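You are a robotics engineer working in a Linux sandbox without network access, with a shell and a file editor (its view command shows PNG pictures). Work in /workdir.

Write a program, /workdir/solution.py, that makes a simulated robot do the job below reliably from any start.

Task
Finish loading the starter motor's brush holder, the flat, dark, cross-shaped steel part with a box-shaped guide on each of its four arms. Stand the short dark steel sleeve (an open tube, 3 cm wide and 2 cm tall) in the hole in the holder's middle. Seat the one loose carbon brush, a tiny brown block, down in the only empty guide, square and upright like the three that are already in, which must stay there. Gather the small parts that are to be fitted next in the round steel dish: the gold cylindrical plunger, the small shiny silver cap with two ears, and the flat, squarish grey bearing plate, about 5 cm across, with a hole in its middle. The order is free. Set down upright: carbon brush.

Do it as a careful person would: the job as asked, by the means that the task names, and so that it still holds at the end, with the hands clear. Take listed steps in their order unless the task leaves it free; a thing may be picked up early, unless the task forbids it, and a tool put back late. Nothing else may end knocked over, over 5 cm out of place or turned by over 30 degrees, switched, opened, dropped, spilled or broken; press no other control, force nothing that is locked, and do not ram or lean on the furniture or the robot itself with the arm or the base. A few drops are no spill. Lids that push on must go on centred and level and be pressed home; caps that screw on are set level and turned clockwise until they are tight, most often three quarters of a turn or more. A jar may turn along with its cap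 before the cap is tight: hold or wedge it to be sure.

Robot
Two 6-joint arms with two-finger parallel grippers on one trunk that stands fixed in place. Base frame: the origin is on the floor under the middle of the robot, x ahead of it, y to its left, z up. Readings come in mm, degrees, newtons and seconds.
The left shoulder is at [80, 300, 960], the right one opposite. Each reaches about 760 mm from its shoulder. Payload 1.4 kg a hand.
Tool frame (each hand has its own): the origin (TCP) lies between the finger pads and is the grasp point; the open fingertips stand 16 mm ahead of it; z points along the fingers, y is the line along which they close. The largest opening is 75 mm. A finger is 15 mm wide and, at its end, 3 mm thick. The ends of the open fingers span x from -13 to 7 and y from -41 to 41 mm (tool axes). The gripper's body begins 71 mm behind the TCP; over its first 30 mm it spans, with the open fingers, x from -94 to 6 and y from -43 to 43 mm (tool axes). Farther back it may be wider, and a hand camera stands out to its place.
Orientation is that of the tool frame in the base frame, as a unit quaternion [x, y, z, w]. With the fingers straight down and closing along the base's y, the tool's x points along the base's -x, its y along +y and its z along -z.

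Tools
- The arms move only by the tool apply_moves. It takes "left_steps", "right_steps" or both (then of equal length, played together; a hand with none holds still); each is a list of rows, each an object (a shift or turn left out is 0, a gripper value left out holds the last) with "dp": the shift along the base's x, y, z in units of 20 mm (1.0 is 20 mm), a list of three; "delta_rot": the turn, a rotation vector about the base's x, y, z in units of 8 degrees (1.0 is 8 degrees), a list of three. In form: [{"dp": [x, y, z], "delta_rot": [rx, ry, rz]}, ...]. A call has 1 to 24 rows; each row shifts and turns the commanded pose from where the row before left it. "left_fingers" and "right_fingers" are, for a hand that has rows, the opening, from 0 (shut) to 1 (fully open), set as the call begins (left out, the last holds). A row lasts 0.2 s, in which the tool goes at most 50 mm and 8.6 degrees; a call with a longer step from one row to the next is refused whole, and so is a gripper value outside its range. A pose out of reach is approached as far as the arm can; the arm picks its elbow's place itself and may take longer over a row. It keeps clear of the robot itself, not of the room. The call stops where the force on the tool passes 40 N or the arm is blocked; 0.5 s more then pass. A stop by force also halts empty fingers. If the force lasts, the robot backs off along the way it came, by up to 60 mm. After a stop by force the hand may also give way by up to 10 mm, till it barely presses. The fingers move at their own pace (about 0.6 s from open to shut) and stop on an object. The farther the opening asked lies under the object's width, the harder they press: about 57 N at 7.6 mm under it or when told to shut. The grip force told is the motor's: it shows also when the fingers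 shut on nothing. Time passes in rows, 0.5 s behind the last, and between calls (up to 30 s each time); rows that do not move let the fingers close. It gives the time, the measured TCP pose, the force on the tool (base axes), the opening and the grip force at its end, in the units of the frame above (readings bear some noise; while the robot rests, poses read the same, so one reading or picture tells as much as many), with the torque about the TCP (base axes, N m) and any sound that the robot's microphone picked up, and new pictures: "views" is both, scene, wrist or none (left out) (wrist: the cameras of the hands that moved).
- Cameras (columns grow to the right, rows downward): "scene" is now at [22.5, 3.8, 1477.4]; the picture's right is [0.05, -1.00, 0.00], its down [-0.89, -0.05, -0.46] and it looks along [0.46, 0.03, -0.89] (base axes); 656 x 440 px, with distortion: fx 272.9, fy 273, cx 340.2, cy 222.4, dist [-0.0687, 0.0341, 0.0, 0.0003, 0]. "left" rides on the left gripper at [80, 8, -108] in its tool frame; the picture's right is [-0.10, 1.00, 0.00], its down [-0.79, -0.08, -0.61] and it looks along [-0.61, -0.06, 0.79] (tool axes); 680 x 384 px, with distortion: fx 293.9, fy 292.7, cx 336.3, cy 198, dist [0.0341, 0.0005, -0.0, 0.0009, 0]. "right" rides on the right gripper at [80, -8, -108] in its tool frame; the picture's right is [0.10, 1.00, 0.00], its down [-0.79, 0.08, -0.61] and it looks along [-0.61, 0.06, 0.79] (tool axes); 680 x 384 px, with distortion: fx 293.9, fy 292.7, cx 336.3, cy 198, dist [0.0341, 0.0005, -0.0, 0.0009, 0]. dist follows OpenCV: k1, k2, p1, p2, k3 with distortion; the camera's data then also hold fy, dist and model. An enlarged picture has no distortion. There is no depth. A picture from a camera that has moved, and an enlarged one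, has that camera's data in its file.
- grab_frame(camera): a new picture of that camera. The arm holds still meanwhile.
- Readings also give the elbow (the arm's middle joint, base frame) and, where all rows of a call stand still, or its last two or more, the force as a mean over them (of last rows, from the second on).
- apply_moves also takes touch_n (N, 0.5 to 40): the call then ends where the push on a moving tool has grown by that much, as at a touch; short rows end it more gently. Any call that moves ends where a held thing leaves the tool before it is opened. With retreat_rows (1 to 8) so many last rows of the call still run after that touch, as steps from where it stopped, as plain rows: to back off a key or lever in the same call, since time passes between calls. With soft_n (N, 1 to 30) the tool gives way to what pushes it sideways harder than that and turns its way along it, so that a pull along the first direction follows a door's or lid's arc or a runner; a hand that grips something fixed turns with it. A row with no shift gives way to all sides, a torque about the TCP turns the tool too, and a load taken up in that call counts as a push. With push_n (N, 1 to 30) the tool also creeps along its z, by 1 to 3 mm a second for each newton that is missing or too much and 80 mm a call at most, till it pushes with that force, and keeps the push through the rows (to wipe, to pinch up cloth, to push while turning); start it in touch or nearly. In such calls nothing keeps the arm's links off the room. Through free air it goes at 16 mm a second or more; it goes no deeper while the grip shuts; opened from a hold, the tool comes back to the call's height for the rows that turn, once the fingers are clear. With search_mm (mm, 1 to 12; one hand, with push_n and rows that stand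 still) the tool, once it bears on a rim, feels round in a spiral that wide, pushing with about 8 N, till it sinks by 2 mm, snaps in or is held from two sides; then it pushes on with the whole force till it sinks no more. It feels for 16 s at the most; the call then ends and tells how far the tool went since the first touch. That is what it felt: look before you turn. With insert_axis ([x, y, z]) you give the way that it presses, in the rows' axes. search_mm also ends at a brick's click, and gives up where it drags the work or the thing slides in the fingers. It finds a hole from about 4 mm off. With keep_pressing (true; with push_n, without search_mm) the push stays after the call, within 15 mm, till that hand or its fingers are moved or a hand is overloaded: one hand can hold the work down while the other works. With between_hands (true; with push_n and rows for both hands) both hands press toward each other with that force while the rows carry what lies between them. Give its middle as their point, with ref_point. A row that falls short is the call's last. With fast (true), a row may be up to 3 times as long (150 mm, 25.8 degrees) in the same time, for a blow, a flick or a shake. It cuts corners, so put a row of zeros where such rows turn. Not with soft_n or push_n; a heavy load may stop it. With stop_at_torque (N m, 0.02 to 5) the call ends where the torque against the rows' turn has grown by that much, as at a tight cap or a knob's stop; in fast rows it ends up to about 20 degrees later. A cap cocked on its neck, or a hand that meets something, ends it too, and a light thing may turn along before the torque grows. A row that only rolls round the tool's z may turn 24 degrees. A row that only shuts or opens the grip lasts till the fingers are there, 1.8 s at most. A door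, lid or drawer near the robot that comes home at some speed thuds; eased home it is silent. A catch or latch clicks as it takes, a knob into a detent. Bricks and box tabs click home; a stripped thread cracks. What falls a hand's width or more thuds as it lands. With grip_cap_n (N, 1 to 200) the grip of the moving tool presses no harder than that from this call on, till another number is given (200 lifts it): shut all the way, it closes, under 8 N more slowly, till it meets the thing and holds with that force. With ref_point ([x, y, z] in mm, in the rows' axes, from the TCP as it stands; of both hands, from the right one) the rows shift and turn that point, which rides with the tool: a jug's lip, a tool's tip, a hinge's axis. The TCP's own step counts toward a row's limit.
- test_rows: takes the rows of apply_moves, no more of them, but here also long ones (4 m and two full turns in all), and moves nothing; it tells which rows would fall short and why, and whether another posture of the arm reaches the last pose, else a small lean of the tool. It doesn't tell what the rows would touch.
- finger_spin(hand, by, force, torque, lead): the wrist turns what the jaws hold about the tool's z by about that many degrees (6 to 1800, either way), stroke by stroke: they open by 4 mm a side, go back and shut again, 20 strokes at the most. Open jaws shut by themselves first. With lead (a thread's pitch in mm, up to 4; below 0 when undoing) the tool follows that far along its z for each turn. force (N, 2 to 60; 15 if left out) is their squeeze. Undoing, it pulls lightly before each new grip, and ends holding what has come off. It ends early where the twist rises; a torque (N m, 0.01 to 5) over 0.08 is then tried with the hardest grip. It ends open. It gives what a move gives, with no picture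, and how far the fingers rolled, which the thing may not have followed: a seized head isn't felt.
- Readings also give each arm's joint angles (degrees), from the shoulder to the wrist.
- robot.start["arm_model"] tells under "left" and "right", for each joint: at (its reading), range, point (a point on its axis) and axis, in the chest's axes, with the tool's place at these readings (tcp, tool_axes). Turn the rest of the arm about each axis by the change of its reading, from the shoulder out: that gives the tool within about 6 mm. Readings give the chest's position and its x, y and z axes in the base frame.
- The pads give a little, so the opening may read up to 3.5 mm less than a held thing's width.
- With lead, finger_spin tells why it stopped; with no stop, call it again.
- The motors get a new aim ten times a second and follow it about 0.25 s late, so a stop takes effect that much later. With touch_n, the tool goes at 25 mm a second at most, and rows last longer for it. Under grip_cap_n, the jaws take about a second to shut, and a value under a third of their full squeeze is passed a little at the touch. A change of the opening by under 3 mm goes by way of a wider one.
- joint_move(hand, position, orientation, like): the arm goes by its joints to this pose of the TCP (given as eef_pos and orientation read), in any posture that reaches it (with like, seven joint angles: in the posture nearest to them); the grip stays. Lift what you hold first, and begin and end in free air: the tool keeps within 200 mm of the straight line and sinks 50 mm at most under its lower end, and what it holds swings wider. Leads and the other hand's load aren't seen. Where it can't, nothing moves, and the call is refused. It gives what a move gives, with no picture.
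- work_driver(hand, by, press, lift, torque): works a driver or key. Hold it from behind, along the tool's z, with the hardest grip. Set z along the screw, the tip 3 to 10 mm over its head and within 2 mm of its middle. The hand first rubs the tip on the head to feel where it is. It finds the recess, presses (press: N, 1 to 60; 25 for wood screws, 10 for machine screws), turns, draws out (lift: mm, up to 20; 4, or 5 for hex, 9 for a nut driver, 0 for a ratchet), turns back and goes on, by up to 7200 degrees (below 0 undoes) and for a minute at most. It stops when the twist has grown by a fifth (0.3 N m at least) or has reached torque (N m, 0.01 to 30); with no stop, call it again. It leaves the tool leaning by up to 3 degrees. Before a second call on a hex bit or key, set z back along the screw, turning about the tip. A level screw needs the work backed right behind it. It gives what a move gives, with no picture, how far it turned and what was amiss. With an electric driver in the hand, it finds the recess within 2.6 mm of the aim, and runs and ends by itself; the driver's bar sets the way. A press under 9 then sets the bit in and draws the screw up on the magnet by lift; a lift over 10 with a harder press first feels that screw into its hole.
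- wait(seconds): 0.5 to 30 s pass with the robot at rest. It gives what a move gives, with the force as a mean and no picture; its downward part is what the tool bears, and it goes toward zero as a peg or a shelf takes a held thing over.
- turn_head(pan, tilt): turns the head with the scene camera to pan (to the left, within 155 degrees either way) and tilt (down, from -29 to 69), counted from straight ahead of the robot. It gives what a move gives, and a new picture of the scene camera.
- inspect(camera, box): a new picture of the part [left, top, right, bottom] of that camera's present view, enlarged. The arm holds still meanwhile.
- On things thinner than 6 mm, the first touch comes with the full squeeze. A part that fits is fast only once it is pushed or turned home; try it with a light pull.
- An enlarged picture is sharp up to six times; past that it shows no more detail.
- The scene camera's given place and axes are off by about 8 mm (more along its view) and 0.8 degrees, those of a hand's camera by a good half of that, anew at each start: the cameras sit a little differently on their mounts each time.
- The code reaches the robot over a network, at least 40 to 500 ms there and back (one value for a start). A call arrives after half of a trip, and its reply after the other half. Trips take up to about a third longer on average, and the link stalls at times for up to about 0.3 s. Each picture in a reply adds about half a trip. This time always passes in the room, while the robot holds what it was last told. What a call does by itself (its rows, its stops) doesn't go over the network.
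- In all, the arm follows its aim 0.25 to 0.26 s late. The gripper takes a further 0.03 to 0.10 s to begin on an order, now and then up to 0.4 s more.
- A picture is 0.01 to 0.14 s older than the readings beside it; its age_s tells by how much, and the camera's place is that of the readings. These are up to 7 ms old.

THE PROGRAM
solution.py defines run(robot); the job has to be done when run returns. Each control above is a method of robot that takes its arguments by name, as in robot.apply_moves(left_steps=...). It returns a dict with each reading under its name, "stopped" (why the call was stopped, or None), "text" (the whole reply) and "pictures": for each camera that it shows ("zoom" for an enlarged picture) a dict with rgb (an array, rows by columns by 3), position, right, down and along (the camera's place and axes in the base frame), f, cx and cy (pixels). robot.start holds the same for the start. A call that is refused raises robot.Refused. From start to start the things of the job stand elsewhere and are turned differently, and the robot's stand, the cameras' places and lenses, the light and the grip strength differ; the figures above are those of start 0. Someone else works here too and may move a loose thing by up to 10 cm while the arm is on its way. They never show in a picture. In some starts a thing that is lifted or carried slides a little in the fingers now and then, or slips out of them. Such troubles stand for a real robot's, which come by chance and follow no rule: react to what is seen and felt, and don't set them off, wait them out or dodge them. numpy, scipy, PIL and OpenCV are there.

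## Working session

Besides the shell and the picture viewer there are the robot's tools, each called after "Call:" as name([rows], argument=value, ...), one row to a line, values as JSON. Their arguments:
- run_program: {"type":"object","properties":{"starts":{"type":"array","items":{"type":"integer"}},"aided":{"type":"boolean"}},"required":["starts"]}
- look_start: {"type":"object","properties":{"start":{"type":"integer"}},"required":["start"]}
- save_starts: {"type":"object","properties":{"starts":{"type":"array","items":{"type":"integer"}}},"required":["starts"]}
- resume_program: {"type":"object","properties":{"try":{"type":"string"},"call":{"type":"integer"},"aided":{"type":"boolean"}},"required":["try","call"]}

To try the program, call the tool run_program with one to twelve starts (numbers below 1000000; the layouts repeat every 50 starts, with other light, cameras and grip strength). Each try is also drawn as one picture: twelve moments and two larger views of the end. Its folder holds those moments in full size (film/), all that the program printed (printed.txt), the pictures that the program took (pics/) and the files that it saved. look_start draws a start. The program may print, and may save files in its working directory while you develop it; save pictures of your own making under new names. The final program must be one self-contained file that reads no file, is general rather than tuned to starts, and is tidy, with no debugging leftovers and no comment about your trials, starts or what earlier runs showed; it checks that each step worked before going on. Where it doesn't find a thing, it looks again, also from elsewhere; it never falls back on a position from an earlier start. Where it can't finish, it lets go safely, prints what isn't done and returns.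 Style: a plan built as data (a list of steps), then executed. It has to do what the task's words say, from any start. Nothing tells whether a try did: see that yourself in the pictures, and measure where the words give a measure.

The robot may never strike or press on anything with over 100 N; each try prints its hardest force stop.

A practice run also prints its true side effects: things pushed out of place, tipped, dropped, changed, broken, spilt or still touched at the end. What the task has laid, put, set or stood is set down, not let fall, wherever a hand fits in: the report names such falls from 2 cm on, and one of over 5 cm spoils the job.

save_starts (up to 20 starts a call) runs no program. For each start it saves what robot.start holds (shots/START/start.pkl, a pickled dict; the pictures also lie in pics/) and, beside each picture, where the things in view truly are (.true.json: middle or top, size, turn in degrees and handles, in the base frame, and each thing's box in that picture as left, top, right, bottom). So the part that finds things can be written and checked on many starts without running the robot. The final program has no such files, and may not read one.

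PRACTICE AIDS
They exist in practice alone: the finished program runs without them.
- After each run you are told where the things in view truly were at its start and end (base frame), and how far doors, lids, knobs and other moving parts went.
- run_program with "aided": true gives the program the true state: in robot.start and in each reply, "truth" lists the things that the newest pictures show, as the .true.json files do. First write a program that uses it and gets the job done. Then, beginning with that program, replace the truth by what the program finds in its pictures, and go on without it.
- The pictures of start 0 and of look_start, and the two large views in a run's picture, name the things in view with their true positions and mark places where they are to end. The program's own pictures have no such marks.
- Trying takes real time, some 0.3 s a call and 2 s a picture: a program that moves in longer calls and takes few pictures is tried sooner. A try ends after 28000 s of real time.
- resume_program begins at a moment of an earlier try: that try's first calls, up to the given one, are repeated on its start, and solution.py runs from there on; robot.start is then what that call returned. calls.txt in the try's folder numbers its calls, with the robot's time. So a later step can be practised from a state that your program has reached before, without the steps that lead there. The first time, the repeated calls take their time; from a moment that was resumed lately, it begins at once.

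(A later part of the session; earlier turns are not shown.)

```bash
cd /workdir && cat src/40_fit.py src/42_search.py src/44_parts.py
```

```text
# ---------------------------------------------------------------- fitting models to pictures

EDGE_SLOPE = 0.035      # change of log brightness per pixel at which an edge counts half


def edge_offsets(view, points, tangents, bright, reach):
    """For each edge point, the picture's best edge within reach mm across it.

    Gives which points are in view, their normals, the offsets (pixels) and the edges' quality (0 to 1)."""
    uv = view.project(points)
    along = view.project(points + 0.05 * tangents) - uv
    scale = view.scale(points.mean(0))
    keep = view.inside(uv) & (np.linalg.norm(along, axis=1) > 0.012 * scale)
    if not keep.any():
        return keep, np.zeros((0, 2)), np.zeros(0), np.zeros(0)
    uv, along = uv[keep], unit(along[keep])
    normal = along @ np.array([[0, 1.0], [-1, 0]])
    sign = np.sign(np.sum((view.project(points[keep] + 0.05 * bright[keep]) - uv) * normal, 1).round(4))

    width = max(reach * scale, 1.5)
    steps = np.arange(-np.ceil(2 * width) - 1, np.ceil(2 * width) + 2) / 2
    line = uv[:, None] + steps[:, None] * normal[:, None]
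    spread = np.linspace(-1, 1, 5) * np.clip(0.5 * scale, 1, 5)
    du, dv = [np.mean([sample(g, line + s * along[:, None]) for s in spread], 0) for g in view.slopes(0.8)]
    across = du * normal[:, None, :1] + dv * normal[:, None, 1:]
    lengthwise = du * along[:, None, :1] + dv * along[:, None, 1:]
    power, stray = (across ** 2).mean(2), (lengthwise ** 2).mean(2)
    quality = power / (power + 6 * stray + EDGE_SLOPE ** 2)
    quality *= np.where(sign[:, None] * across.mean(2) < 0, 0.2, 1)
    peak = (power[:, 1:-1] >= power[:, :-2]) & (power[:, 1:-1] > power[:, 2:])
    merit = quality[:, 1:-1] * peak
    best = (merit * power[:, 1:-1] ** 0.1 * np.exp(-(steps[1:-1] / width) ** 2)).argmax(1)
    rows = np.arange(len(uv))
    a, b, c = (np.sqrt(power[rows, best + k]) for k in range(3))
    between = np.clip(0.5 * (a - c) / np.minimum(a - 2 * b + c, -1e-9), -0.5, 0.5)
    return keep, normal, steps[best + 1] + between / 2, merit[rows, best]


def pixel_rates(view, points, normal, pivot):
    """How far each point moves along its normal per mm and degree of a nudge about the pivot."""
    local = apply(inv(view.T), points)
    n = normal * np.diag(view.K)[:2]
    push = np.c_[n, -np.sum(n * local[:, :2], 1) / local[:, 2]] / local[:, 2:] @ view.T[:3, :3].T
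    return np.c_[push, np.radians(np.cross(points - pivot, push))]


@dataclass
class Fit:
    T: np.ndarray
    score: float        # share of the visible edges that the picture bears out; less if they are all on one side

    @property
    def p(self):
        return self.T[:3, 3]


def fit_shape(view, shape, T, slack, reaches, others=(), prior=None, axes=np.eye(3)):
    """Moves the shape from T onto the picture's edges, looking as far as each of reaches (mm) in turn.

    slack tells how far (mm, degrees) it is likely to lie from the prior, along and about the axes."""
    prior = T if prior is None else prior
    frame = np.kron(np.eye(2), axes)
    stiffness = frame @ np.diag(np.asarray(slack, float) ** -2) @ frame.T
    for reach in reaches:
        points, tangents, bright = shape.seen(T, view.eye, others)
        if len(points) < 8:
            return Fit(T, 0.0)
        keep, normal, offset, quality = edge_offsets(view, points, tangents, bright, reach)
        if keep.sum() < 8:
            return Fit(T, 0.0)
        scale = view.scale(T[:3, 3])
        rates = pixel_rates(view, points[keep], normal, T[:3, 3])
        width = max(0.4 * reach * scale, 0.7)
        step, pull = np.zeros(6), stiffness @ gap(prior, T)
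        for _ in range(4):
            weight = quality / (1 + ((offset - rates @ step) / width) ** 2) ** 2 / (3 * width) ** 2
            step = np.linalg.solve(rates.T * weight @ rates + stiffness, rates.T * weight @ offset + pull)
        T = nudged(T, step)
    merit = quality * np.exp(-0.5 * ((offset - rates @ step) / max(0.25 * scale, 0.9)) ** 2)
    uv = view.project(points[keep])
    halves = (uv - (uv.min(0) + uv.max(0)) / 2) @ circle(1, 0, 8)[:, :2].T >= 0
    weakest = (merit @ halves / np.maximum(halves.sum(0), 1)).min()
    return Fit(T, float(min(merit.mean(), 2.3 * weakest)))


def best_fit(view, shape, starts, *how, **more):
    return max((fit_shape(view, shape, T, *how, **more) for T in starts), key=lambda fit: fit.score)

def doubled(du, dv, floor):
    """Slopes of colours as vectors of twice their angle, of nearly unit length where they are steeper than floor."""
    power = (du * du + dv * dv).mean(2)
    return np.dstack([(du * du - dv * dv).mean(2), 2 * (du * dv).mean(2)]) / (power + floor ** 2)[..., None]


def support(view, shape, shifts):
    """How well the picture's edges bear the shape out, under each of the shifts."""
    scale = view.scale(shape.points.mean(0))
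    field = cv2.GaussianBlur(doubled(*view.slopes(1.0), 0.02), (0, 0), 0.5 * scale)
    along = unit(view.project(shape.points + 0.1 * shape.tangents) - view.project(shape.points))
    pattern = np.c_[along[:, 1] ** 2 - along[:, 0] ** 2, -2 * along[:, 0] * along[:, 1]]
    means = []
    for some in np.array_split(shifts, len(shifts) // 500 + 1):
        uv = view.project(shape.points + some[:, None])
        shown = view.inside(uv)
        means.append(((sample(field, uv) * pattern).sum(2) * shown).sum(1) / np.maximum(shown.sum(1), 40))
    return np.concatenate(means) * scale


def edge_field(view, corner, shape, z, mm):
    """The picture's sharp edges seen from above, as vectors of twice their angle, mm per pixel."""
    middle = [*(np.asarray(corner) + np.asarray(shape) * mm / 2), z]
    fine = int(np.clip(round(view.scale(middle) * mm), 1, 6))
    start, size = np.asarray(corner) - mm * (fine - 1) / (2 * fine), np.asarray(shape) * fine
    top = cv2.GaussianBlur(view.top_view(view.log, start, size, z, mm / fine), (0, 0), 0.7)
    top -= cv2.GaussianBlur(top, (0, 0), 2.5)
    known = cv2.erode(view.top_view(np.ones(view.size[::-1], np.uint8), start, size, z, mm / fine), np.ones((13, 13)))
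    field = doubled(*(cv2.Scharr(top, cv2.CV_32F, *d) / 32 for d in ((0, 1), (1, 0))), EDGE_SLOPE) * known[..., None]
    return cv2.GaussianBlur(cv2.resize(field, tuple(shape[::-1]), interpolation=cv2.INTER_AREA) * fine, (0, 0), 1.0)


def stencil(view, shape, T, centre, z, mm, half, others):
    """What edge_field would show round the centre of the shape at T, and the area that it covers."""
    points, tangents, _ = shape.seen(T, view.eye, others)
    flat, ahead = (view.on_plane(view.project(p), z)[:, :2] for p in (points, points + 0.1 * tangents))
    cells = np.clip(np.round((flat - centre[:2]) / mm).astype(int) + half, 0, 2 * half)
    d = (ahead - flat) * 10
    length = np.linalg.norm(d, axis=1)[:, None] + 1e-6
    field, area = np.zeros((2 * half + 1,) * 2 + (2,), np.float32), np.zeros((2 * half + 1,) * 2, np.float32)
    np.add.at(field, tuple(cells.T), np.c_[d[:, 1] ** 2 - d[:, 0] ** 2, -2 * d[:, 0] * d[:, 1]] / length)
    field = cv2.GaussianBlur(field, (0, 0), 1.0)
    size = np.linalg.norm(field, axis=2, keepdims=True)
    field /= np.sqrt(size + 0.3 * size.max() + 1e-6)
    if len(cells):
        cv2.fillConvexPoly(area, cv2.convexHull(cells[:, ::-1].astype(np.int32)), 1.0)
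    return field / (np.linalg.norm(field) + 1e-6), cv2.dilate(area, np.ones((7, 7)))


def sweep(view, shape, rests, centre, reach, mm, others=(), count=3):
    """Tries the shape in each of its resting poses everywhere within reach of centre, on a floor at that height.

    Gives the count best matches and their poses, at places or in poses well apart."""
    middle = apply(rests[0], shape.points).mean(0)
    z, span = centre[2] + middle[2], round(reach / mm)
    slant = apart(view.eye, centre) / max(view.eye[2] - z, 40.0)
    half = int(max(np.max(np.hypot(p[:, 0], p[:, 1]) + slant * np.abs(p[:, 2] - middle[2]) * 1.2)
                   for p in (apply(rest, shape.points) for rest in rests)) / mm) + 5
    corner = np.asarray(centre[:2], float) - (span + half) * mm
    field = edge_field(view, corner, (2 * (span + half) + 1,) * 2, z, mm)
    energy = (field ** 2).sum(2)
    if energy.max() < 0.02:
        return []
    poses, matches = [shifted(rest, centre) for rest in rests], []
    for T in poses:
        pattern, area = stencil(view, shape, T, centre, z, mm, half, others)
        around = np.maximum(cv2.matchTemplate(energy, area, cv2.TM_CCORR), 0) + 0.01 * area.sum()
        matches.append(cv2.matchTemplate(field, pattern, cv2.TM_CCORR) / np.sqrt(around + 1e-6))
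    matches, found = np.array(matches), []
    for _ in range(count):
        k, i, j = np.unravel_index(matches.argmax(), matches.shape)
        found.append((matches[k, i, j], shifted(poses[k], ((i - span) * mm, (j - span) * mm, 0))))
        alike = [np.trace(rest[:3, :3].T @ rests[k][:3, :3]) > 2.8 for rest in rests]
        matches[alike, max(i - 4, 0):i + 5, max(j - 4, 0):j + 5] = -1
    return found


# ---------------------------------------------------------------- the things of the job (mm, origin under the middle)

RIM_Z, GUIDE_FLOOR_Z, DISH_FLOOR_Z = 13, 3, 13
GUIDE = pose((26, 0, GUIDE_FLOOR_Z))        # where a brush sits in the guide on the holder's x axis
PIGTAIL = np.array([(3.1, 0.6, 8.6), (2.8, 0.9, 10.2), (2.1, 1.5, 11.2), (1.2, 2.1, 11.7), (0.2, 2.7, 11.9),
                    (-1.0, 3.2, 11.9), (-2.2, 3.5, 11.9)])
QUARTERS = (0, 90, 180, 270)
RED, YELLOW, BRIGHT = np.array([1, -0.5, -0.5]), np.array([0.5, 0.5, -1]), np.full(3, 1 / 3)


def holder_shape():
    shape, floor = Shape(1.2), 3.3
    near, back, far, inner, outer = 15.84, 35.42, 36.8, 7.04, 8.5
    for T in map(spin, QUARTERS):
        def edge(a, b, bright=(0, 0, 0)):
            shape.line(apply(T, a), apply(T, b), apply(T, bright))

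        shape.block((back, -outer, 0), (far, outer, RIM_Z), T)
        edge((far, -outer, RIM_Z), (far, outer, RIM_Z), (-1, 0, 0))
        edge((back, -inner, RIM_Z), (back, inner, RIM_Z), (1, 0, 0))
        edge((far, -outer, floor), (far, outer, floor))
        for s in (-1, 1):
            shape.block((near, s * inner, 0), (far, s * outer, RIM_Z), T)
            edge((near, s * outer, RIM_Z), (far, s * outer, RIM_Z), (0, -s, 0))
            edge((near, s * inner, RIM_Z), (back, s * inner, RIM_Z), (0, s, 0))
            edge((near, s * outer, floor), (far, s * outer, floor))
            for x in (near, far):
                edge((x, s * outer, floor), (x, s * outer, RIM_Z))
        shape.ring(1.85, (18.1, 18.1, 4.3), -1, T=T)
        shape.ring(16.75, (0, 0, floor), span=(32, 58), T=T)
        shape.ring(32.7, (0, 0, 2.0), span=(17, 73), T=T)
    return shape


def brush_shape():
    shape = Shape(0.6)
    shape.box((-5.4, -5.5, 0.3), (5.4, 5.5, 7.5))
    return shape


def sleeve_shape():
    shape = Shape(1.2)
    shape.wall(((12.6, 0.6), (12.6, 17.5)), ((15.3, 0.6), (15.3, 17.5)))
    shape.limbs.append((15.35, 0.6, 15.35, 17.5, np.eye(4)))
    for z, bright in ((0.6, 0), (17.5, 1)):
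        shape.ring(15.35, (0, 0, z))
        shape.ring(12.35, (0, 0, z), bright)
    return shape


def cap_shape():
    shape, flange, corner = Shape(1.0), 1.5, 61.0
    shape.drum(10.9, flange, 10.9, 11.6)
    shape.drum(10.9, 11.6, 9.4, 13.1)
    shape.ring(10.9, (0, 0, flange))
    shape.ring(10.9, (0, 0, 11.6), -1)
    shape.ring(9.4, (0, 0, 13.1))
    shape.ring(9.7, (0, 0, 0), 1)
    for T in map(spin, (0, 180)):
        shape.ring(1.8, (17.5, 0, flange), 1, T=T)
        shape.ring(4.45, (17.5, 0, flange), span=(-corner, corner), T=T)
        shape.ring(12.95, (0, 0, flange), span=(corner, 180 - corner), T=T)
        for out in (rot((0, 0, corner))[:, 0], rot((0, 0, -corner))[:, 0]):
            shape.line(apply(T, 12.95 * out + flange * UP), apply(T, 4.45 * out + (17.5, 0, flange)))
    shape.solid([(0.93 * x, 0.93 * y, z) for x, y, _ in shape.points for z in (0.05, flange - 0.05)])
    return shape


def plate_shape():
    shape, top = Shape(1.3), 2.9
    outline = [(-24.4, -16), (-22.7, -19.8), (-18.6, -21.5), (18.6, -21.5), (22.7, -19.8), (24.4, -16), (24.4, 11.2),
               (21.8, 16), (14.7, 20.6), (11.7, 21.5), (-18.6, 21.5), (-22.7, 19.8), (-24.4, 16)]
    shape.solid([(x, y, z) for x, y in outline for z in (0.05, top - 0.05)])
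    for z in (0, top):
        shape.path([(x, y, z) for x, y in outline], closed=True)
        for x, y in ((-19.3, 13.5), (-17.6, -14.5), (15.5, -15.5)):
            shape.ring(1.6, (x, y, z), 1)
    for r, z, bright in ((15.9, top, 0), (13.5, 5.5, 0), (9.0, 5.5, 0), (6.2, 4.1, 1), (6.2, 0, 1)):
        shape.ring(r, (1.5, 2.5, z), bright)
    shape.box((-24.5, -4.2, top), (-22.6, 15.0, 9.0))
    return shape


def plunger_shape():
    shape, axis = Shape(1.3), pose((0, 0, 9.6), rot((0, 90, 0)))
    for r, a, b in ((9.4, -0.9, 35.6), (9.9, -6.7, -0.9), (4.8, -15.8, -6.7), (7.7, -20.5, -15.8)):
        shape.drum(r, a, r, b, axis)
        shape.ring(r, (0, 0, a), T=axis)
        shape.ring(r, (0, 0, b), T=axis)
    shape.box((-35.8, -4.1, 8.7), (-20.5, 4.1, 10.5))
    return shape


def dish_shape():
    shape = Shape(4.0)
    shape.ring(74.0, (0, 0, 41.5))
    shape.ring(63.0, (0, 0, 13.0))
    shape.wall(((64, 5), (70.5, 37)), ((65, 5), (71.5, 37)))
    return shape


@dataclass(eq=False)
class Lie:
    """A way of resting on a floor. Its own frame is level, on the floor under the thing's middle."""
    headings: range         # those that look different
    pinches: list = ()      # the point between the fingertips, the heading along which they close, and the width there
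    tip: float = 0.0        # the thing's turn from upright, about the frame's y
    roll: float = 0.0       # and before that about its own axis

    @property
    def turn(self):
        return rot((0, self.tip, 0)) @ rot((0, 0, self.roll))


@dataclass(eq=False)
class Kind:
    """How a thing looks, lies and is held. The first of its lies is upright."""
    name: str
    shape: Shape
    height: float
    grain: float            # mm per cell of the search for it
    clarity: float          # the usual score of a good fit in a close-up
    lies: list
    mark: tuple = None      # points on it, a colour, and by how much they stand out from the bench in that colour
    lean: float = 0.0       # of the fingers, at which they hold it and the camera sees it best
    grip: float = 20.0      # N
    leeway: float = 1.6     # mm by which the fingertips may miss their height on it

    def __post_init__(self):
        flat = self.shape.points[:, :2]
        outline = np.vstack([flat[ConvexHull(flat).vertices], [0, 0]])
        self.radius = np.linalg.norm(outline, axis=1).max()
        self.bulk = np.array([(x, y, z) for x, y in outline for z in (0, self.height)])

    def middle(self, T):
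        return apply(T, self.height / 2 * UP)

    def covers(self, T, point):
        """Whether the point lies over the thing, or within a few mm of it."""
        return np.hypot(*(apply(inv(T), point)[:2] / (self.bulk[:, :2].max(0) + 2))) < 1

    def grounded(self, R):
        """The thing's pose when turned so and touching a floor at the origin, under its middle."""
        T = pose(R=R) @ pose(-self.height / 2 * UP)
        return shifted(T, (self.height / 2 if R[2, 2] > 0.9999 else -apply(T, self.shape.points)[:, 2].min()) * UP)

    def resting(self, lie):
        """The thing's pose in the frame of the lie."""
        return self.grounded(lie.turn)

    def rests(self, lies, facing=0.0, cant=0.0):
        """The thing's poses in those lies, at all headings; with a cant, leaning by so much to any side."""
        return [self.grounded(rot(by) @ rot((0, 0, facing + a)) @ lie.turn) for lie in lies for a in lie.headings
                for by in circle(cant, 0, 1 if not cant else 6 if len(lie.headings) > 1 else 16)]

    def lie(self, T):
        """The lie that is nearest to the pose."""
        return min(self.lies, key=lambda lie: angle_between(lie.turn[2], T[2, :3]))

    def footing(self, T):
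        """The level frame of that lie."""
        T = T @ inv(self.resting(self.lie(T)))
        return pose(T[:3, 3], rot((0, 0, heading(T[:3, 0]))))

    def settled(self, T, floor):
        """The pose in which it comes to rest from T on a floor of that height."""
        footing = self.footing(T)
        return shifted(footing, (floor - footing[2, 3]) * UP) @ self.resting(self.lie(T))

    def tint(self, view, T):
        """How far (0 to 1) the picture shows the thing's telltale colour.

        Only the brush's red pigtail still tells in the mirroring dish, or when the thing has fallen over."""
        if self is not BRUSH and (self.mark is None or self.footing(T)[2, 3] > BENCH_Z + 8 or T[2, 2] < 0.5):
            return 1.0
        (points, colour, contrast), shares = self.mark, []
        for rolled in (T @ spin(a) for a in QUARTERS[:1 if T[2, 2] > 0.9 else 4]):
            shown = points if T[2, 2] > 0 else points[~self.shape.hides(points, apply(inv(rolled), view.eye))]
            shares.append((view.colour(apply(rolled, shown)) - view.bench) @ colour / contrast if len(shown) > 1 else 0.5)
        return float(np.clip(np.nan_to_num(shares).max(), 0, 1))


def pinches(point, closings, width):
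    return [(point, closing, width) for closing in closings]


ALL_ROUND, HALF_ROUND, LENGTHWISE, CROSSWISE = range(0, 360, 15), range(-90, 90, 15), (0, 180), (90, 270)
PLATE_PINCHES = pinches((0, 0, 0), CROSSWISE, 43) + pinches((0, 2, 0), LENGTHWISE, 48.9)

HOLDER = Kind("brush holder", holder_shape(), RIM_Z, 1.3, 0.72, [Lie(range(-42, 48, 6))])
DISH = Kind("dish", dish_shape(), 42, 2.5, 0.5, [Lie(range(1))])
PLUNGER = Kind("plunger", plunger_shape(), 19.5, 1.3, 0.44, [Lie(range(0, 360, 6), pinches((11, 0, 4), CROSSWISE, 18.8))],
               ([(x, 0, 12) for x in range(5, 32, 4)], YELLOW, 0.4))
PLATE = Kind("bearing plate", plate_shape(), 9, 1.1, 0.6,
             [Lie(range(0, 360, 8), PLATE_PINCHES), Lie(range(0, 360, 8), PLATE_PINCHES, 175)])
CAP = Kind("cap", cap_shape(), 13, 0.9, 0.52,
           [Lie(HALF_ROUND, pinches((0, 0, 3.5), ALL_ROUND, 21.8)), Lie(HALF_ROUND, pinches((0, 0, 5), CROSSWISE, 25.9), 180),
            *(Lie(ALL_ROUND, pinches((0, 0, 9), LENGTHWISE, 13.5), 101, roll) for roll in (-61, 61))],
           (circle(5, 13), BRIGHT, 0.6))
SLEEVE = Kind("sleeve", sleeve_shape(), 18, 0.9, 0.65,
              [Lie(range(1), pinches((0, 0, 13.2), ALL_ROUND, 30.6)), Lie(HALF_ROUND, pinches((2, 0, 9), CROSSWISE, 30.6), 90)],
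              (circle(5, 17), -BRIGHT, 0.3), -25, 45, 0.9)
BRUSH = Kind("carbon brush", brush_shape(), 13, 0.6, 0.72,
             [Lie(ALL_ROUND, pinches((0, 0, 4.2), QUARTERS, 11.5)),
              *(Lie(ALL_ROUND, pinches((x, 0, z), CROSSWISE, 11.5), tip) for tip, x, z in ((56, -2, 3), (90, -1.5, 2), (135, -2, 3)))],
             (PIGTAIL, RED, 0.45), -30, leeway=0.7)
BASES = (HOLDER, DISH)
KINDS = BASES + (PLUNGER, PLATE, CAP, SLEEVE, BRUSH)


def recognise(kind, windows, rests, slack=(0.3, 0.3), others=(), count=4, allowed=lambda T: True):
    """The best fit of the kind in any window (a view, a point on a floor and the reach round it), and that view.

    rests are the poses to try; slack is the doubt about its height (mm) and tilt (degrees). The score counts the telltale colour in."""
    hits = []
    for view, centre, reach in windows:
        mm = max(kind.grain, 0.9 / view.scale(centre))
        found = sweep(view, kind.shape, rests, centre, reach, mm, others, count)
        hits += [(match * (0.5 + kind.tint(view, T)), T, view, mm) for match, T in found if allowed(T)]
    best = Fit(np.eye(4), 0.0), None
    for _, T, view, mm in sorted(hits, key=lambda hit: -hit[0])[:3 * count]:
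        fit = fit_shape(view, kind.shape, T, (5, 5, *slack, slack[1], 8), mm * np.array([1.6, 1.2, 1, 0.7, 0.5]), others)
        fit.score *= 0.4 + 0.6 * kind.tint(view, fit.T)
        if fit.score > best[0].score:
            best = fit, view
    return best
```

```bash
cd /workdir && cat src/52_hand.py src/60_arm.py src/90_dbg.py; cat t57.py
```

```text
# ---------------------------------------------------------------- the hand, and what it must keep clear of

TIP_CORNERS = np.array([(-5.7, 0, 17.7), (7.3, 0, 17.7)])


def tool_turn(closing, lean):
    """The tool's axes when the fingers close level along that heading and lean away from the camera."""
    return rot((0, 0, closing - 90)) @ rot((0, -lean, 0)) @ np.diag([-1.0, 1, -1])


def pinching(point, closing, lean):
    """The tool's pose with the lowest part of the pads at the point."""
    R = tool_turn(closing, lean)
    middle = R @ (np.clip(1 + 0.19 * lean, -5.7, 7.3), 0, 17.7)
    return pose(np.asarray(point) - [*middle[:2], (TIP_CORNERS @ R[2]).min()], R)


def finger_shape(opening):
    """The fingers' outlines, in the tool frame."""
    shape = Shape(0.8)
    for s in (-1, 1):
        def at(*corners):
            return [(x, s * (opening / 2 + y), z) for x, y, z in corners]

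        for _ in range(3):
            shape.path(at((7, 0.2, 16), (7, 2.6, 16)))
        shape.path(at((7, 3.27, 14), (7, 7.75, -10.8), (7, 13.55, -25)))
        shape.path(at((7, -0.1, 15), (7, 1.36, -20)))
        if opening > 25:
            shape.path(at((6, -0.1, 16), (-4, -0.1, 16), (-26.5, 0.2, -10)))
    return shape


def finger_solids(opening):
    shape = Shape(1.0)
    for s in (-1, 1):
        shape.solid([(x, s * (opening / 2 + y), z) for z, back, thick in ((16, -4, 3), (-45, -57, 18))
                     for x in (back, 7) for y in (0, thick)])
    return shape


def hand_points(opening):
    """Points on the outside of a hand, in the tool frame; away from the tips they stand out by a safe distance."""
    levels = ((17.7, -5.7, 7.3, 3), (9, -13, 7.3, 4.5), (2, -19, 8, 6), (-10, -30, 9, 10), (-25, -50, 12, 18),
              (-45, -76, 14, 32), (-62, -102, 14, 34), (-100, -102, 14, 34))
    fingers = [(x, s * (opening / 2 + y), z) for z, back, front, thick in levels
               for x in np.linspace(back, front, 4) for y in (0, thick) for s in (-1, 1)]
    camera = [(x, y, z) for x, z in ((68, -112), (92, -98), (108, -118)) for y in (-22, -8, 8, 22)]
    return np.array(fingers + camera)


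class Terrain:
    """Heights above the bench of what stands on it, widened by a margin (mm); beyond clear_to stand other things."""
    CORNER, CELL, SHAPE = np.array([0, -700]), 2.0, (500, 700)

    def __init__(self, places, clear_to, margin):
        self.heights = np.zeros(self.SHAPE, np.uint8)
        for kind, T in places.items():
            layer, points = np.zeros_like(self.heights), apply(T, kind.bulk)
            top = kind.height if kind in BASES else points[:, 2].max() - BENCH_Z
            cv2.fillConvexPoly(layer, cv2.convexHull(self.cells(points)), round(top))
            if kind is DISH:
                self.fill(layer, T, 63, DISH_FLOOR_Z)
            self.raise_to(layer)
        self.heights = cv2.dilate(self.heights, disc(round(margin / self.CELL)))
        self.heights[int(clear_to / self.CELL):] = 110

    def fill(self, layer, T, radius, height):
        return cv2.circle(layer, self.cells(T[None, :3, 3])[0].tolist(), round(radius / self.CELL), round(height), -1)

    def raise_to(self, heights):
        self.heights = np.maximum(self.heights, heights)

    def allow_for(self, kind, T, shift):
        """Makes room for a thing that may stand up to shift mm from T."""
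        self.raise_to(self.fill(np.zeros_like(self.heights), T, kind.radius + shift, kind.height))

    def cells(self, points):
        """Columns and rows."""
        cells = np.round((points[:, :2] - self.CORNER) / self.CELL)
        return np.clip(cells, 0, np.array(self.SHAPE) - 1).astype(np.int32)[:, ::-1]

    def clearance(self, points):
        column, row = self.cells(points).T
        return float((points[:, 2] - BENCH_Z - self.heights[row, column]).min())

# ---------------------------------------------------------------- moving an arm

class Setback(Exception):
    """Something has gone wrong that a fresh start of the step may mend."""


class DeadEnd(Setback):
    """The step can't be done as things now stand."""


class Arm:
    PLAY = np.array([0.25, 0.8, 0.55, 0.3, 0.3, 0.3])       # degrees by which friction holds each joint back
    RUN_UP = 24.0                                           # mm over which a landing gets its joints sliding

    def __init__(self, robot, side):
        self.robot, self.side = robot, side
        self.chain, self.camera = Chain(robot.start, side), Camera(robot, side)
        self._read(robot.start)
        self.aim = self.q       # where the joints would come to rest without friction
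        self.told_mount = self.mount = inv(self.chain.forward(self.q)) @ self.camera.first.told
        self.skew = np.eye(6, 7) / 50       # normal equations for the shift between the camera's data and the readings
        self.home = pose((250, 480 if side == "left" else -480, 1000), tool_turn(90, 10))
        self.mount_score = 0.0      # how well the fingers have been seen to fit the mount

    def _read(self, reply):
        self.reading = pose(reply[self.side + "_eef_pos"], Rotation.from_quat(reply[self.side + "_orientation"]).as_matrix())
        self.q, self.width = np.array(reply[self.side + "_joint angles"])[Chain.JOINTS], reply[self.side + "_gripper_width"]
        self._refine(self.reading)

    def _refine(self, T):
        q = self.chain.inverse(T)
        self.q = self.q if q is None else q

    @property
    def pose(self):
        return self.chain.true_pose(self.q)

    def _call(self, steps, **options):
        rows = [{"dp": (step[:3] / 20).tolist(), "delta_rot": (step[3:] / 8).tolist()} for step in steps]
        try:
            reply = self.robot.apply_moves(**{self.side + "_steps": rows}, views="none", **options)
        except self.robot.Refused as refusal:
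            raise Setback(f"a move was refused: {refusal}") from refusal
        self._read(reply)
        if reply["stopped"]:
            self.aim = self.q
            raise Setback(reply["stopped"])

    def rest(self):
        self._call(np.zeros((6, 6)))

    def set_fingers(self, opening, force=200):
        """Sets the opening. Under less than their full force, the fingers creep toward it."""
        self._call(np.zeros((6, 6)), grip_cap_n=force, **{self.side + "_fingers": float(np.clip(opening / 75, 0, 1))})

    def go(self, path, heed=1.0):
        """Leads the joints through the path, each commanded ahead by its play, and leaves them slack at its end.

        heed is the share of the miss at the end that later moves make up for."""
        if not len(path):
            return
        aims, passed, way = [self.aim], self.q, np.zeros(6)
        for q in path:
            moves = np.abs(q - passed) > 0.03
            way, passed = np.where(moves, np.sign(q - passed), way), np.where(moves, q, passed)
            aims.append(np.where(way == 0, self.aim, q + way * self.PLAY))
        aims += [aims[-1] - way * self.PLAY] * 2
        poses, steps = [self.chain.forward(q) for q in aims], []
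        for step in map(gap, poses[1:], poses):
            parts = int(max(np.linalg.norm(step[:3]) / 48, np.linalg.norm(step[3:]) / 8.4)) + 1
            steps += [step / parts] * parts
        for end in range((len(steps) - 1) % 24 + 1, len(steps) + 1, 24):
            self._call(steps[max(end - 24, 0):end])
        note("  follow", self.side[0], len(steps), "miss", (self.q - path[-1]) * np.where(way, 1, np.nan), way.astype(int), gap(self.chain.forward(self.q), self.chain.forward(path[-1]))[:3], quiet=True)  #dbg
        self.aim = aims[-1] + heed * (self.q - path[-1]) * np.abs(way)

    def angles(self, T):
        """Joint angles for the pose, drawn in toward the shoulder and kept within what the joints can do."""
        inward = unit((self.chain.points[0] - T[:3, 3]) * (1, 1, 0))
        for by in range(0, 400, 2):
            q = self.chain.solve(shifted(T, by * inward))
            if q is not None and q[2] > 10:
                return np.clip(q, self.chain.limits[:, 0] + 2, self.chain.limits[:, 1] - 2)
        raise Setback("a place is out of reach")

    def paced(self, way, pace):
        """A path through the joint angles of way, at most pace mm a row, that starts and ends gently."""
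        poses = [self.chain.forward(q) for q in way]
        steps = np.array([gap(b, a) for a, b in zip(poses, poses[1:])])
        along = np.r_[0, np.cumsum(np.maximum(np.linalg.norm(steps[:, :3], axis=1), 4.5 * np.linalg.norm(steps[:, 3:], axis=1)))]
        if along[-1] < 1:
            return []
        marks = [0.0]
        while marks[-1] < along[-1] / 2:
            marks.append(marks[-1] + min(pace, 3 + 0.7 * marks[-1]))
        marks = np.array(marks) * along[-1] / 2 / marks[-1]
        marks = np.r_[marks[1:], along[-1] - marks[-2::-1]]
        return list(np.array([np.interp(marks, along, column) for column in np.transpose(way)]).T)

    def upward(self, by):
        """A path straight up."""
        here = self.pose
        way = [self.angles(shifted(here, z * UP)) for z in np.linspace(0, by, 2 + int(by / 15))[1:]]
        return self.paced([self.q] + way, 20) if by > 1 else []

    def rise(self, by):
        self.go(self.upward(by))

    def travel(self, goal, terrain, points, headroom):
        """Takes the tool to the goal or above it, with the points (tool frame) headroom mm over the terrain."""
        here, start, end = self.pose, self.q, self.angles(goal)
        length = max(np.linalg.norm(goal[:3, 3] - here[:3, 3]), 2.5 * np.abs(end - start).max(), 1.0)
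        shares = np.linspace(0, 1, 3 + int(length / 10))
        swung = [self.chain.true_pose(start + share * (end - start)) for share in shares]
        direct = [nudged(here, share * gap(goal, here)) for share in shares]
        for straight, level in ((1, 1), (0.5, 1), (1, 0), (0.7, 0), (0.35, 0), (0, 0)):
            poses = [nudged(T, gap(D, T) * (straight, straight, 1, level, level, level)) for T, D in zip(swung, direct)]
            lifts = np.array([max(headroom - terrain.clearance(apply(T, points)), 0) for T in poses])
            lifts = (lifts - 0.6 * length * np.abs(shares - shares[:, None])).max(1)
            poses = [shifted(T, lift * UP) for T, lift in zip(poses, lifts)]
            way = [self.chain.solve(T) for T in poses]
            if all(q is not None and q[2] > min(start[2], end[2], 48) - 6 for q in way):
                if not level or (min(map(self.chain.room, way)) > 0 and np.abs(np.diff(way, axis=0)).max() < 12):
                    break
        self.go(self.upward(lifts[0]) + self.paced([self.angles(T) for T in poses], 30))

    def land(self, goal, heed=1.0):
        """Comes straight down on the goal, always in the same way, so that friction leaves the same miss."""
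        height = max(self.pose[2, 3] - goal[2, 3], self.RUN_UP)
        path = self.upward(goal[2, 3] + height - self.pose[2, 3])
        descent = np.array([self.angles(shifted(goal, z * UP)) for z in np.arange(0, height + 2, 4)[::-1]])
        idle = np.abs(descent[-6] - descent[-1]) < 0.4
        descent[:, idle] = descent[-1, idle]
        path += self.paced([path[-1] if path else self.q, descent[0] - 0.7 * idle], 15)
        self.go(path + [descent[0] - 0.35 * idle, *descent, descent[-1], descent[-1]], heed)

    def press_down(self, goal):
        """Goes on down to the goal from where a landing has left it, without a run-up."""
        depth = self.pose[2, 3] - goal[2, 3]
        if depth > 2.5:
            path = [self.angles(shifted(goal, z * UP)) for z in np.linspace(depth, 0, 2 + int(depth / 3))[1:]]
            self.go(path + path[-1:] * 2, 0)

    def settle_on(self, goal, hover, press, near, tries):
        """Lands on the goal, or press mm below it, till the miss is near enough (mm across, mm up or down).

        Landings in free air, hover mm higher, teach it the friction's share. Tells whether it got there."""
        for attempt in range(1, tries + 1):
            heed = max(1 / attempt, 0.35)
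            if press or attempt == 1:
                self.land(shifted(goal, hover * UP), heed)
            self.land(shifted(goal, -press * UP), 0 if press else min(heed, 0.5))
            miss = gap(self.pose, goal)
            note("  settle miss", miss)  #dbg
            if np.hypot(*miss[:2]) < near[0] and -press - near[1] < miss[2] < near[1]:
                return True
        return False

    def _placed(self, view):
        """The view with its true pose. Its data also show how the arm has crept since the last reading."""
        told = view.told @ inv(self.told_mount)
        rates = np.c_[np.eye(3), told[:3, :3]]
        self.skew += rates.T @ np.c_[rates, gap(told, self.reading)[:3]]
        self._refine(shifted(told, -rates @ np.linalg.solve(self.skew[:, :6], self.skew[:, 6])))
        view.T = self.pose @ self.mount
        return view

    def frame(self):
        return self._placed(self.camera.frame())

    def close_up(self, centre, span):
        return self._placed(self.camera.zoom(self.pose @ self.mount, centre, span))

    def fingers(self):
        """The fingers, as something that hides other things."""
        return finger_solids(self.width), self.pose

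    def find_fingertips(self):
        """Corrects the camera's place on the hand from where it sees the fingers, unless it saw them better before."""
        tips, looks = np.array([7.0, 0, 10]), []
        for opening, span in ((22, 38), (75, 66)):
            self.set_fingers(opening)
            view = self.camera.zoom(self.told_mount, tips, span)
            view.T = self.told_mount
            looks.append((view, finger_shape(self.width)))
        ray = unit(tips - self.told_mount[:3, 3])
        across = unit(np.cross(ray, (0, 1, 0)))
        axes = np.array([across, np.cross(ray, across), ray]).T
        shifts = np.array(list(product(range(-15, 16), range(-15, 16), range(-26, 27, 2)))) @ axes.T
        T, score = pose(shifts[sum(support(*look, shifts) for look in looks).argmax()]), 0.0
        # The wide opening tells the distance best, the narrow one the direction.
        for look, slack in zip(looks[::-1], ((1, 1, 4), (2, 2, 0.5))):
            fit = fit_shape(*look, T, slack + (0.01,) * 3, (1.4, 1, 0.7, 0.5), axes=axes)
            T, score = fit.T, score + fit.score / 2
        show(looks[0][0], "fingers", (looks[0][1], T))  #dbg
        note("fingertips", self.side, T[:3, 3] @ axes, round(score, 2))  #dbg
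        if score > self.mount_score:
            self.mount, self.mount_score = inv(T) @ self.told_mount, score

import pickle, os, traceback
np.set_printoptions(precision=2,suppress=True,linewidth=250,floatmode='fixed',sign=' ')
DBG=dict(cap=650,n=0,truth={},log=[],lines=[],t0=time.time(),pics=0,on=False)
TRUE_NAME=dict(zip(KINDS,['brush holder','steel parts dish','solenoid plunger','bearing plate','shaft cap','keeper sleeve','worn carbon brush']))
def note(*a,quiet=False,loud=False):
    s=f"{DBG['n']:3d} "+' '.join(str(x) for x in a if x is not None and not (isinstance(x,str) and not x))
    DBG['lines'].append(s)
    if loud or (not DBG['on'] and not quiet): print(s)
def show(view,tag,*items):
    if not DBG['on']: return
    DBG['views'].append((DBG['n'],tag,view.T,items[0][1],[o[1] for o in items[0][2]] if len(items[0])>2 else []))
    im=cv2.resize(cv2.convertScaleAbs(view.rgb[...,::-1],alpha=1.3),None,fx=1.5,fy=1.5,interpolation=cv2.INTER_CUBIC)
    for it,col in zip(items,[(0,255,0),(0,255,255),(255,255,0),(255,0,255)]*3):
        P=it[0].seen(it[1],view.eye,it[2] if len(it)>2 else ())[0]
        for u,v in (view.project(P)+.5)*1.5-.5 if len(P) else ():
            if abs(u)<1e4 and abs(v)<1e4: cv2.circle(im,(int(u*16),int(v*16)),14,col,-1,cv2.LINE_AA,4)
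    cv2.putText(im,f"{DBG['n']} {tag}",(5,25),0,.9,(255,255,0),2)
    cv2.imwrite(f"o{DBG['n']:03d}_{tag.replace(' ','_')}.jpg",im)
def lie_no(kind,T):
    k=kind.lies.index(kind.lie(T));return f"LIE{k}" if k else ""
def versus(shop,kind,T):
    t=DBG['truth'].get(TRUE_NAME[kind])
    if not t or 'centre' not in t: return ''
    return f"| true-est {np.r_[np.array(t['centre'][:2])-T[:2,3],t['foot_top_z'][0]-T[2,3],wrap(t.get('yaw',0)-heading(T[:3,0]))]}"
class Recorder:
    def __init__(self,robot):
        self.r=robot;self.start=robot.start;self.Refused=robot.Refused;self.keep('start',{},robot.start)
    def keep(self,name,kw,r):
        for t in r.get('truth') or []: DBG['truth'][t['name']]=t
        r=dict(r)
        if r.get('pictures'):
            DBG['pics']+=1
            r['pictures']={k:dict(p,rgb=cv2.imencode('.png',np.ascontiguousarray(p['rgb']))[1]) for k,p in r['pictures'].items()}
        DBG['log'].append((name,kw,r))
    def __getattr__(self,name):
        def call(**kw):
            if DBG['n']>=DBG['cap']: raise KeyboardInterrupt
            r=getattr(self.r,name)(**kw);DBG['n']+=1;self.keep(name,kw,r);return r
        return call
_run=run
def run(robot):
    DBG.update(on=True,views=[],n=0,log=[],lines=[],truth={},t0=time.time(),pics=0)
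    try: _run(robot)
    except KeyboardInterrupt: note('CUT OFF',loud=True)
    except Exception: note('CRASH',traceback.format_exc()[-900:],loud=True)
    finally:
        note('calls',DBG['n'],'pics',DBG['pics'],'wall',round(time.time()-DBG['t0']),'cpu',round(time.process_time()),'MB',__import__('resource').getrusage(0).ru_maxrss//1024,loud=True)
        open('notes.txt','w').write('\n'.join(DBG['lines'])+'\n');pickle.dump(DBG['log'],open('log.pkl','wb'));pickle.dump(DBG['views'],open('views.pkl','wb'))
def checkpoint(shop):
    if not DBG['on']: return
    arms=[dict(error=a.chain.error,doubt=a.chain.doubt,last=a.chain.last_fixed,q=a.q,aim=a.aim,mount=a.mount,width=a.width,calibrated=a.mount_score) for a in shop.arms]
    pickle.dump(dict(arms=arms,places={k.name:T for k,T in shop.places.items()},map=(shop.map.image,shop.map.cover),head=(shop.head_pose,shop.head_error,shop.clear_to),clear=shop.map.clear,inside={k.name:b and b.name for k,b in shop.inside.items()}),open(f"cp{DBG['n']}.pkl",'wb'))
def restore(robot,run,n):
    d=f'/workdir/runs/{run}';c=pickle.load(open(f'{d}/cp{n}.pkl','rb'));S=pickle.load(open(d+'/log.pkl','rb'))[0][2]
    for p in S['pictures'].values():p['rgb']=cv2.imdecode(p['rgb'],1)
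    robot=Recorder(robot);robot.start=S;robot.keep('start',{},S);DBG['log']=DBG['log'][-1:];shop=Workshop(robot);DBG['n']=n
    for a,s in zip(shop.arms,c['arms']):
        a.chain.error,a.chain.doubt,a.chain.last_fixed,a.q,a.aim,a.mount,a.width,a.mount_score=s.values()
    shop.places={k:c['places'][k.name] for k in KINDS if k.name in c['places']}
    shop.map=BenchMap.__new__(BenchMap);shop.map.image,shop.map.cover=c['map'];shop.head_pose,shop.head_error,shop.clear_to=c['head']
    N={k.name:k for k in KINDS};shop.inside={N[k]:N.get(b) for k,b in c.get('inside',{}).items()};shop.stale=False;shop.map.clear=c['clear']
    return shop
from dev import *
k=BRUSH;rows=[]
for f in sorted(glob.glob('/tmp/sb_*.pkl')):
    run,n,rgb,K,VT,w,T0,oth,H,t,th=pickle.load(open(f,'rb'))
    v=View(dict(rgb=rgb,f=K[0,0],fy=K[1,1],cx=K[0,2],cy=K[1,2],right=VT[:3,0],down=VT[:3,1],along=VT[:3,2],position=VT[:3,3]))
    others=[(finger_solids(w),oth[0]),(HOLDER.shape,H)]
    P=H@GUIDE@spin(0 if abs(wrap(t['yaw']-th['yaw']))<90 else 180);out=[]
    def rep(fit):
        m=gap(inv(H)@fit.T,inv(H)@P);return f"{fit.score:.2f} {k.lies.index(k.lie(fit.T))} {m[0]:4.1f} {m[1]:4.1f} {m[2]:4.1f} {wrap(m[5],90):5.1f}"
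    for lies in (k.lies[:1],k.lies):
        rests=[shifted(P,-P[:3,3]),*k.rests(lies,heading(P[:3,0]))]
        fit,_=recognise(k,[(v,P[:3,3],5)],rests,(1.5,1),others,4*len(lies));out.append(rep(fit))
    fit=best_fit(v,k.shape,[P@pose((x,y,0)) for x in(-2,-1,0,1,2) for y in (-.7,0,.7)],(5,5,1.5,1,1,3),.6*np.array([1.2,1,.7,.5]),others);out.append(rep(fit))
    print(run,n,*out,sep=' | ')
```

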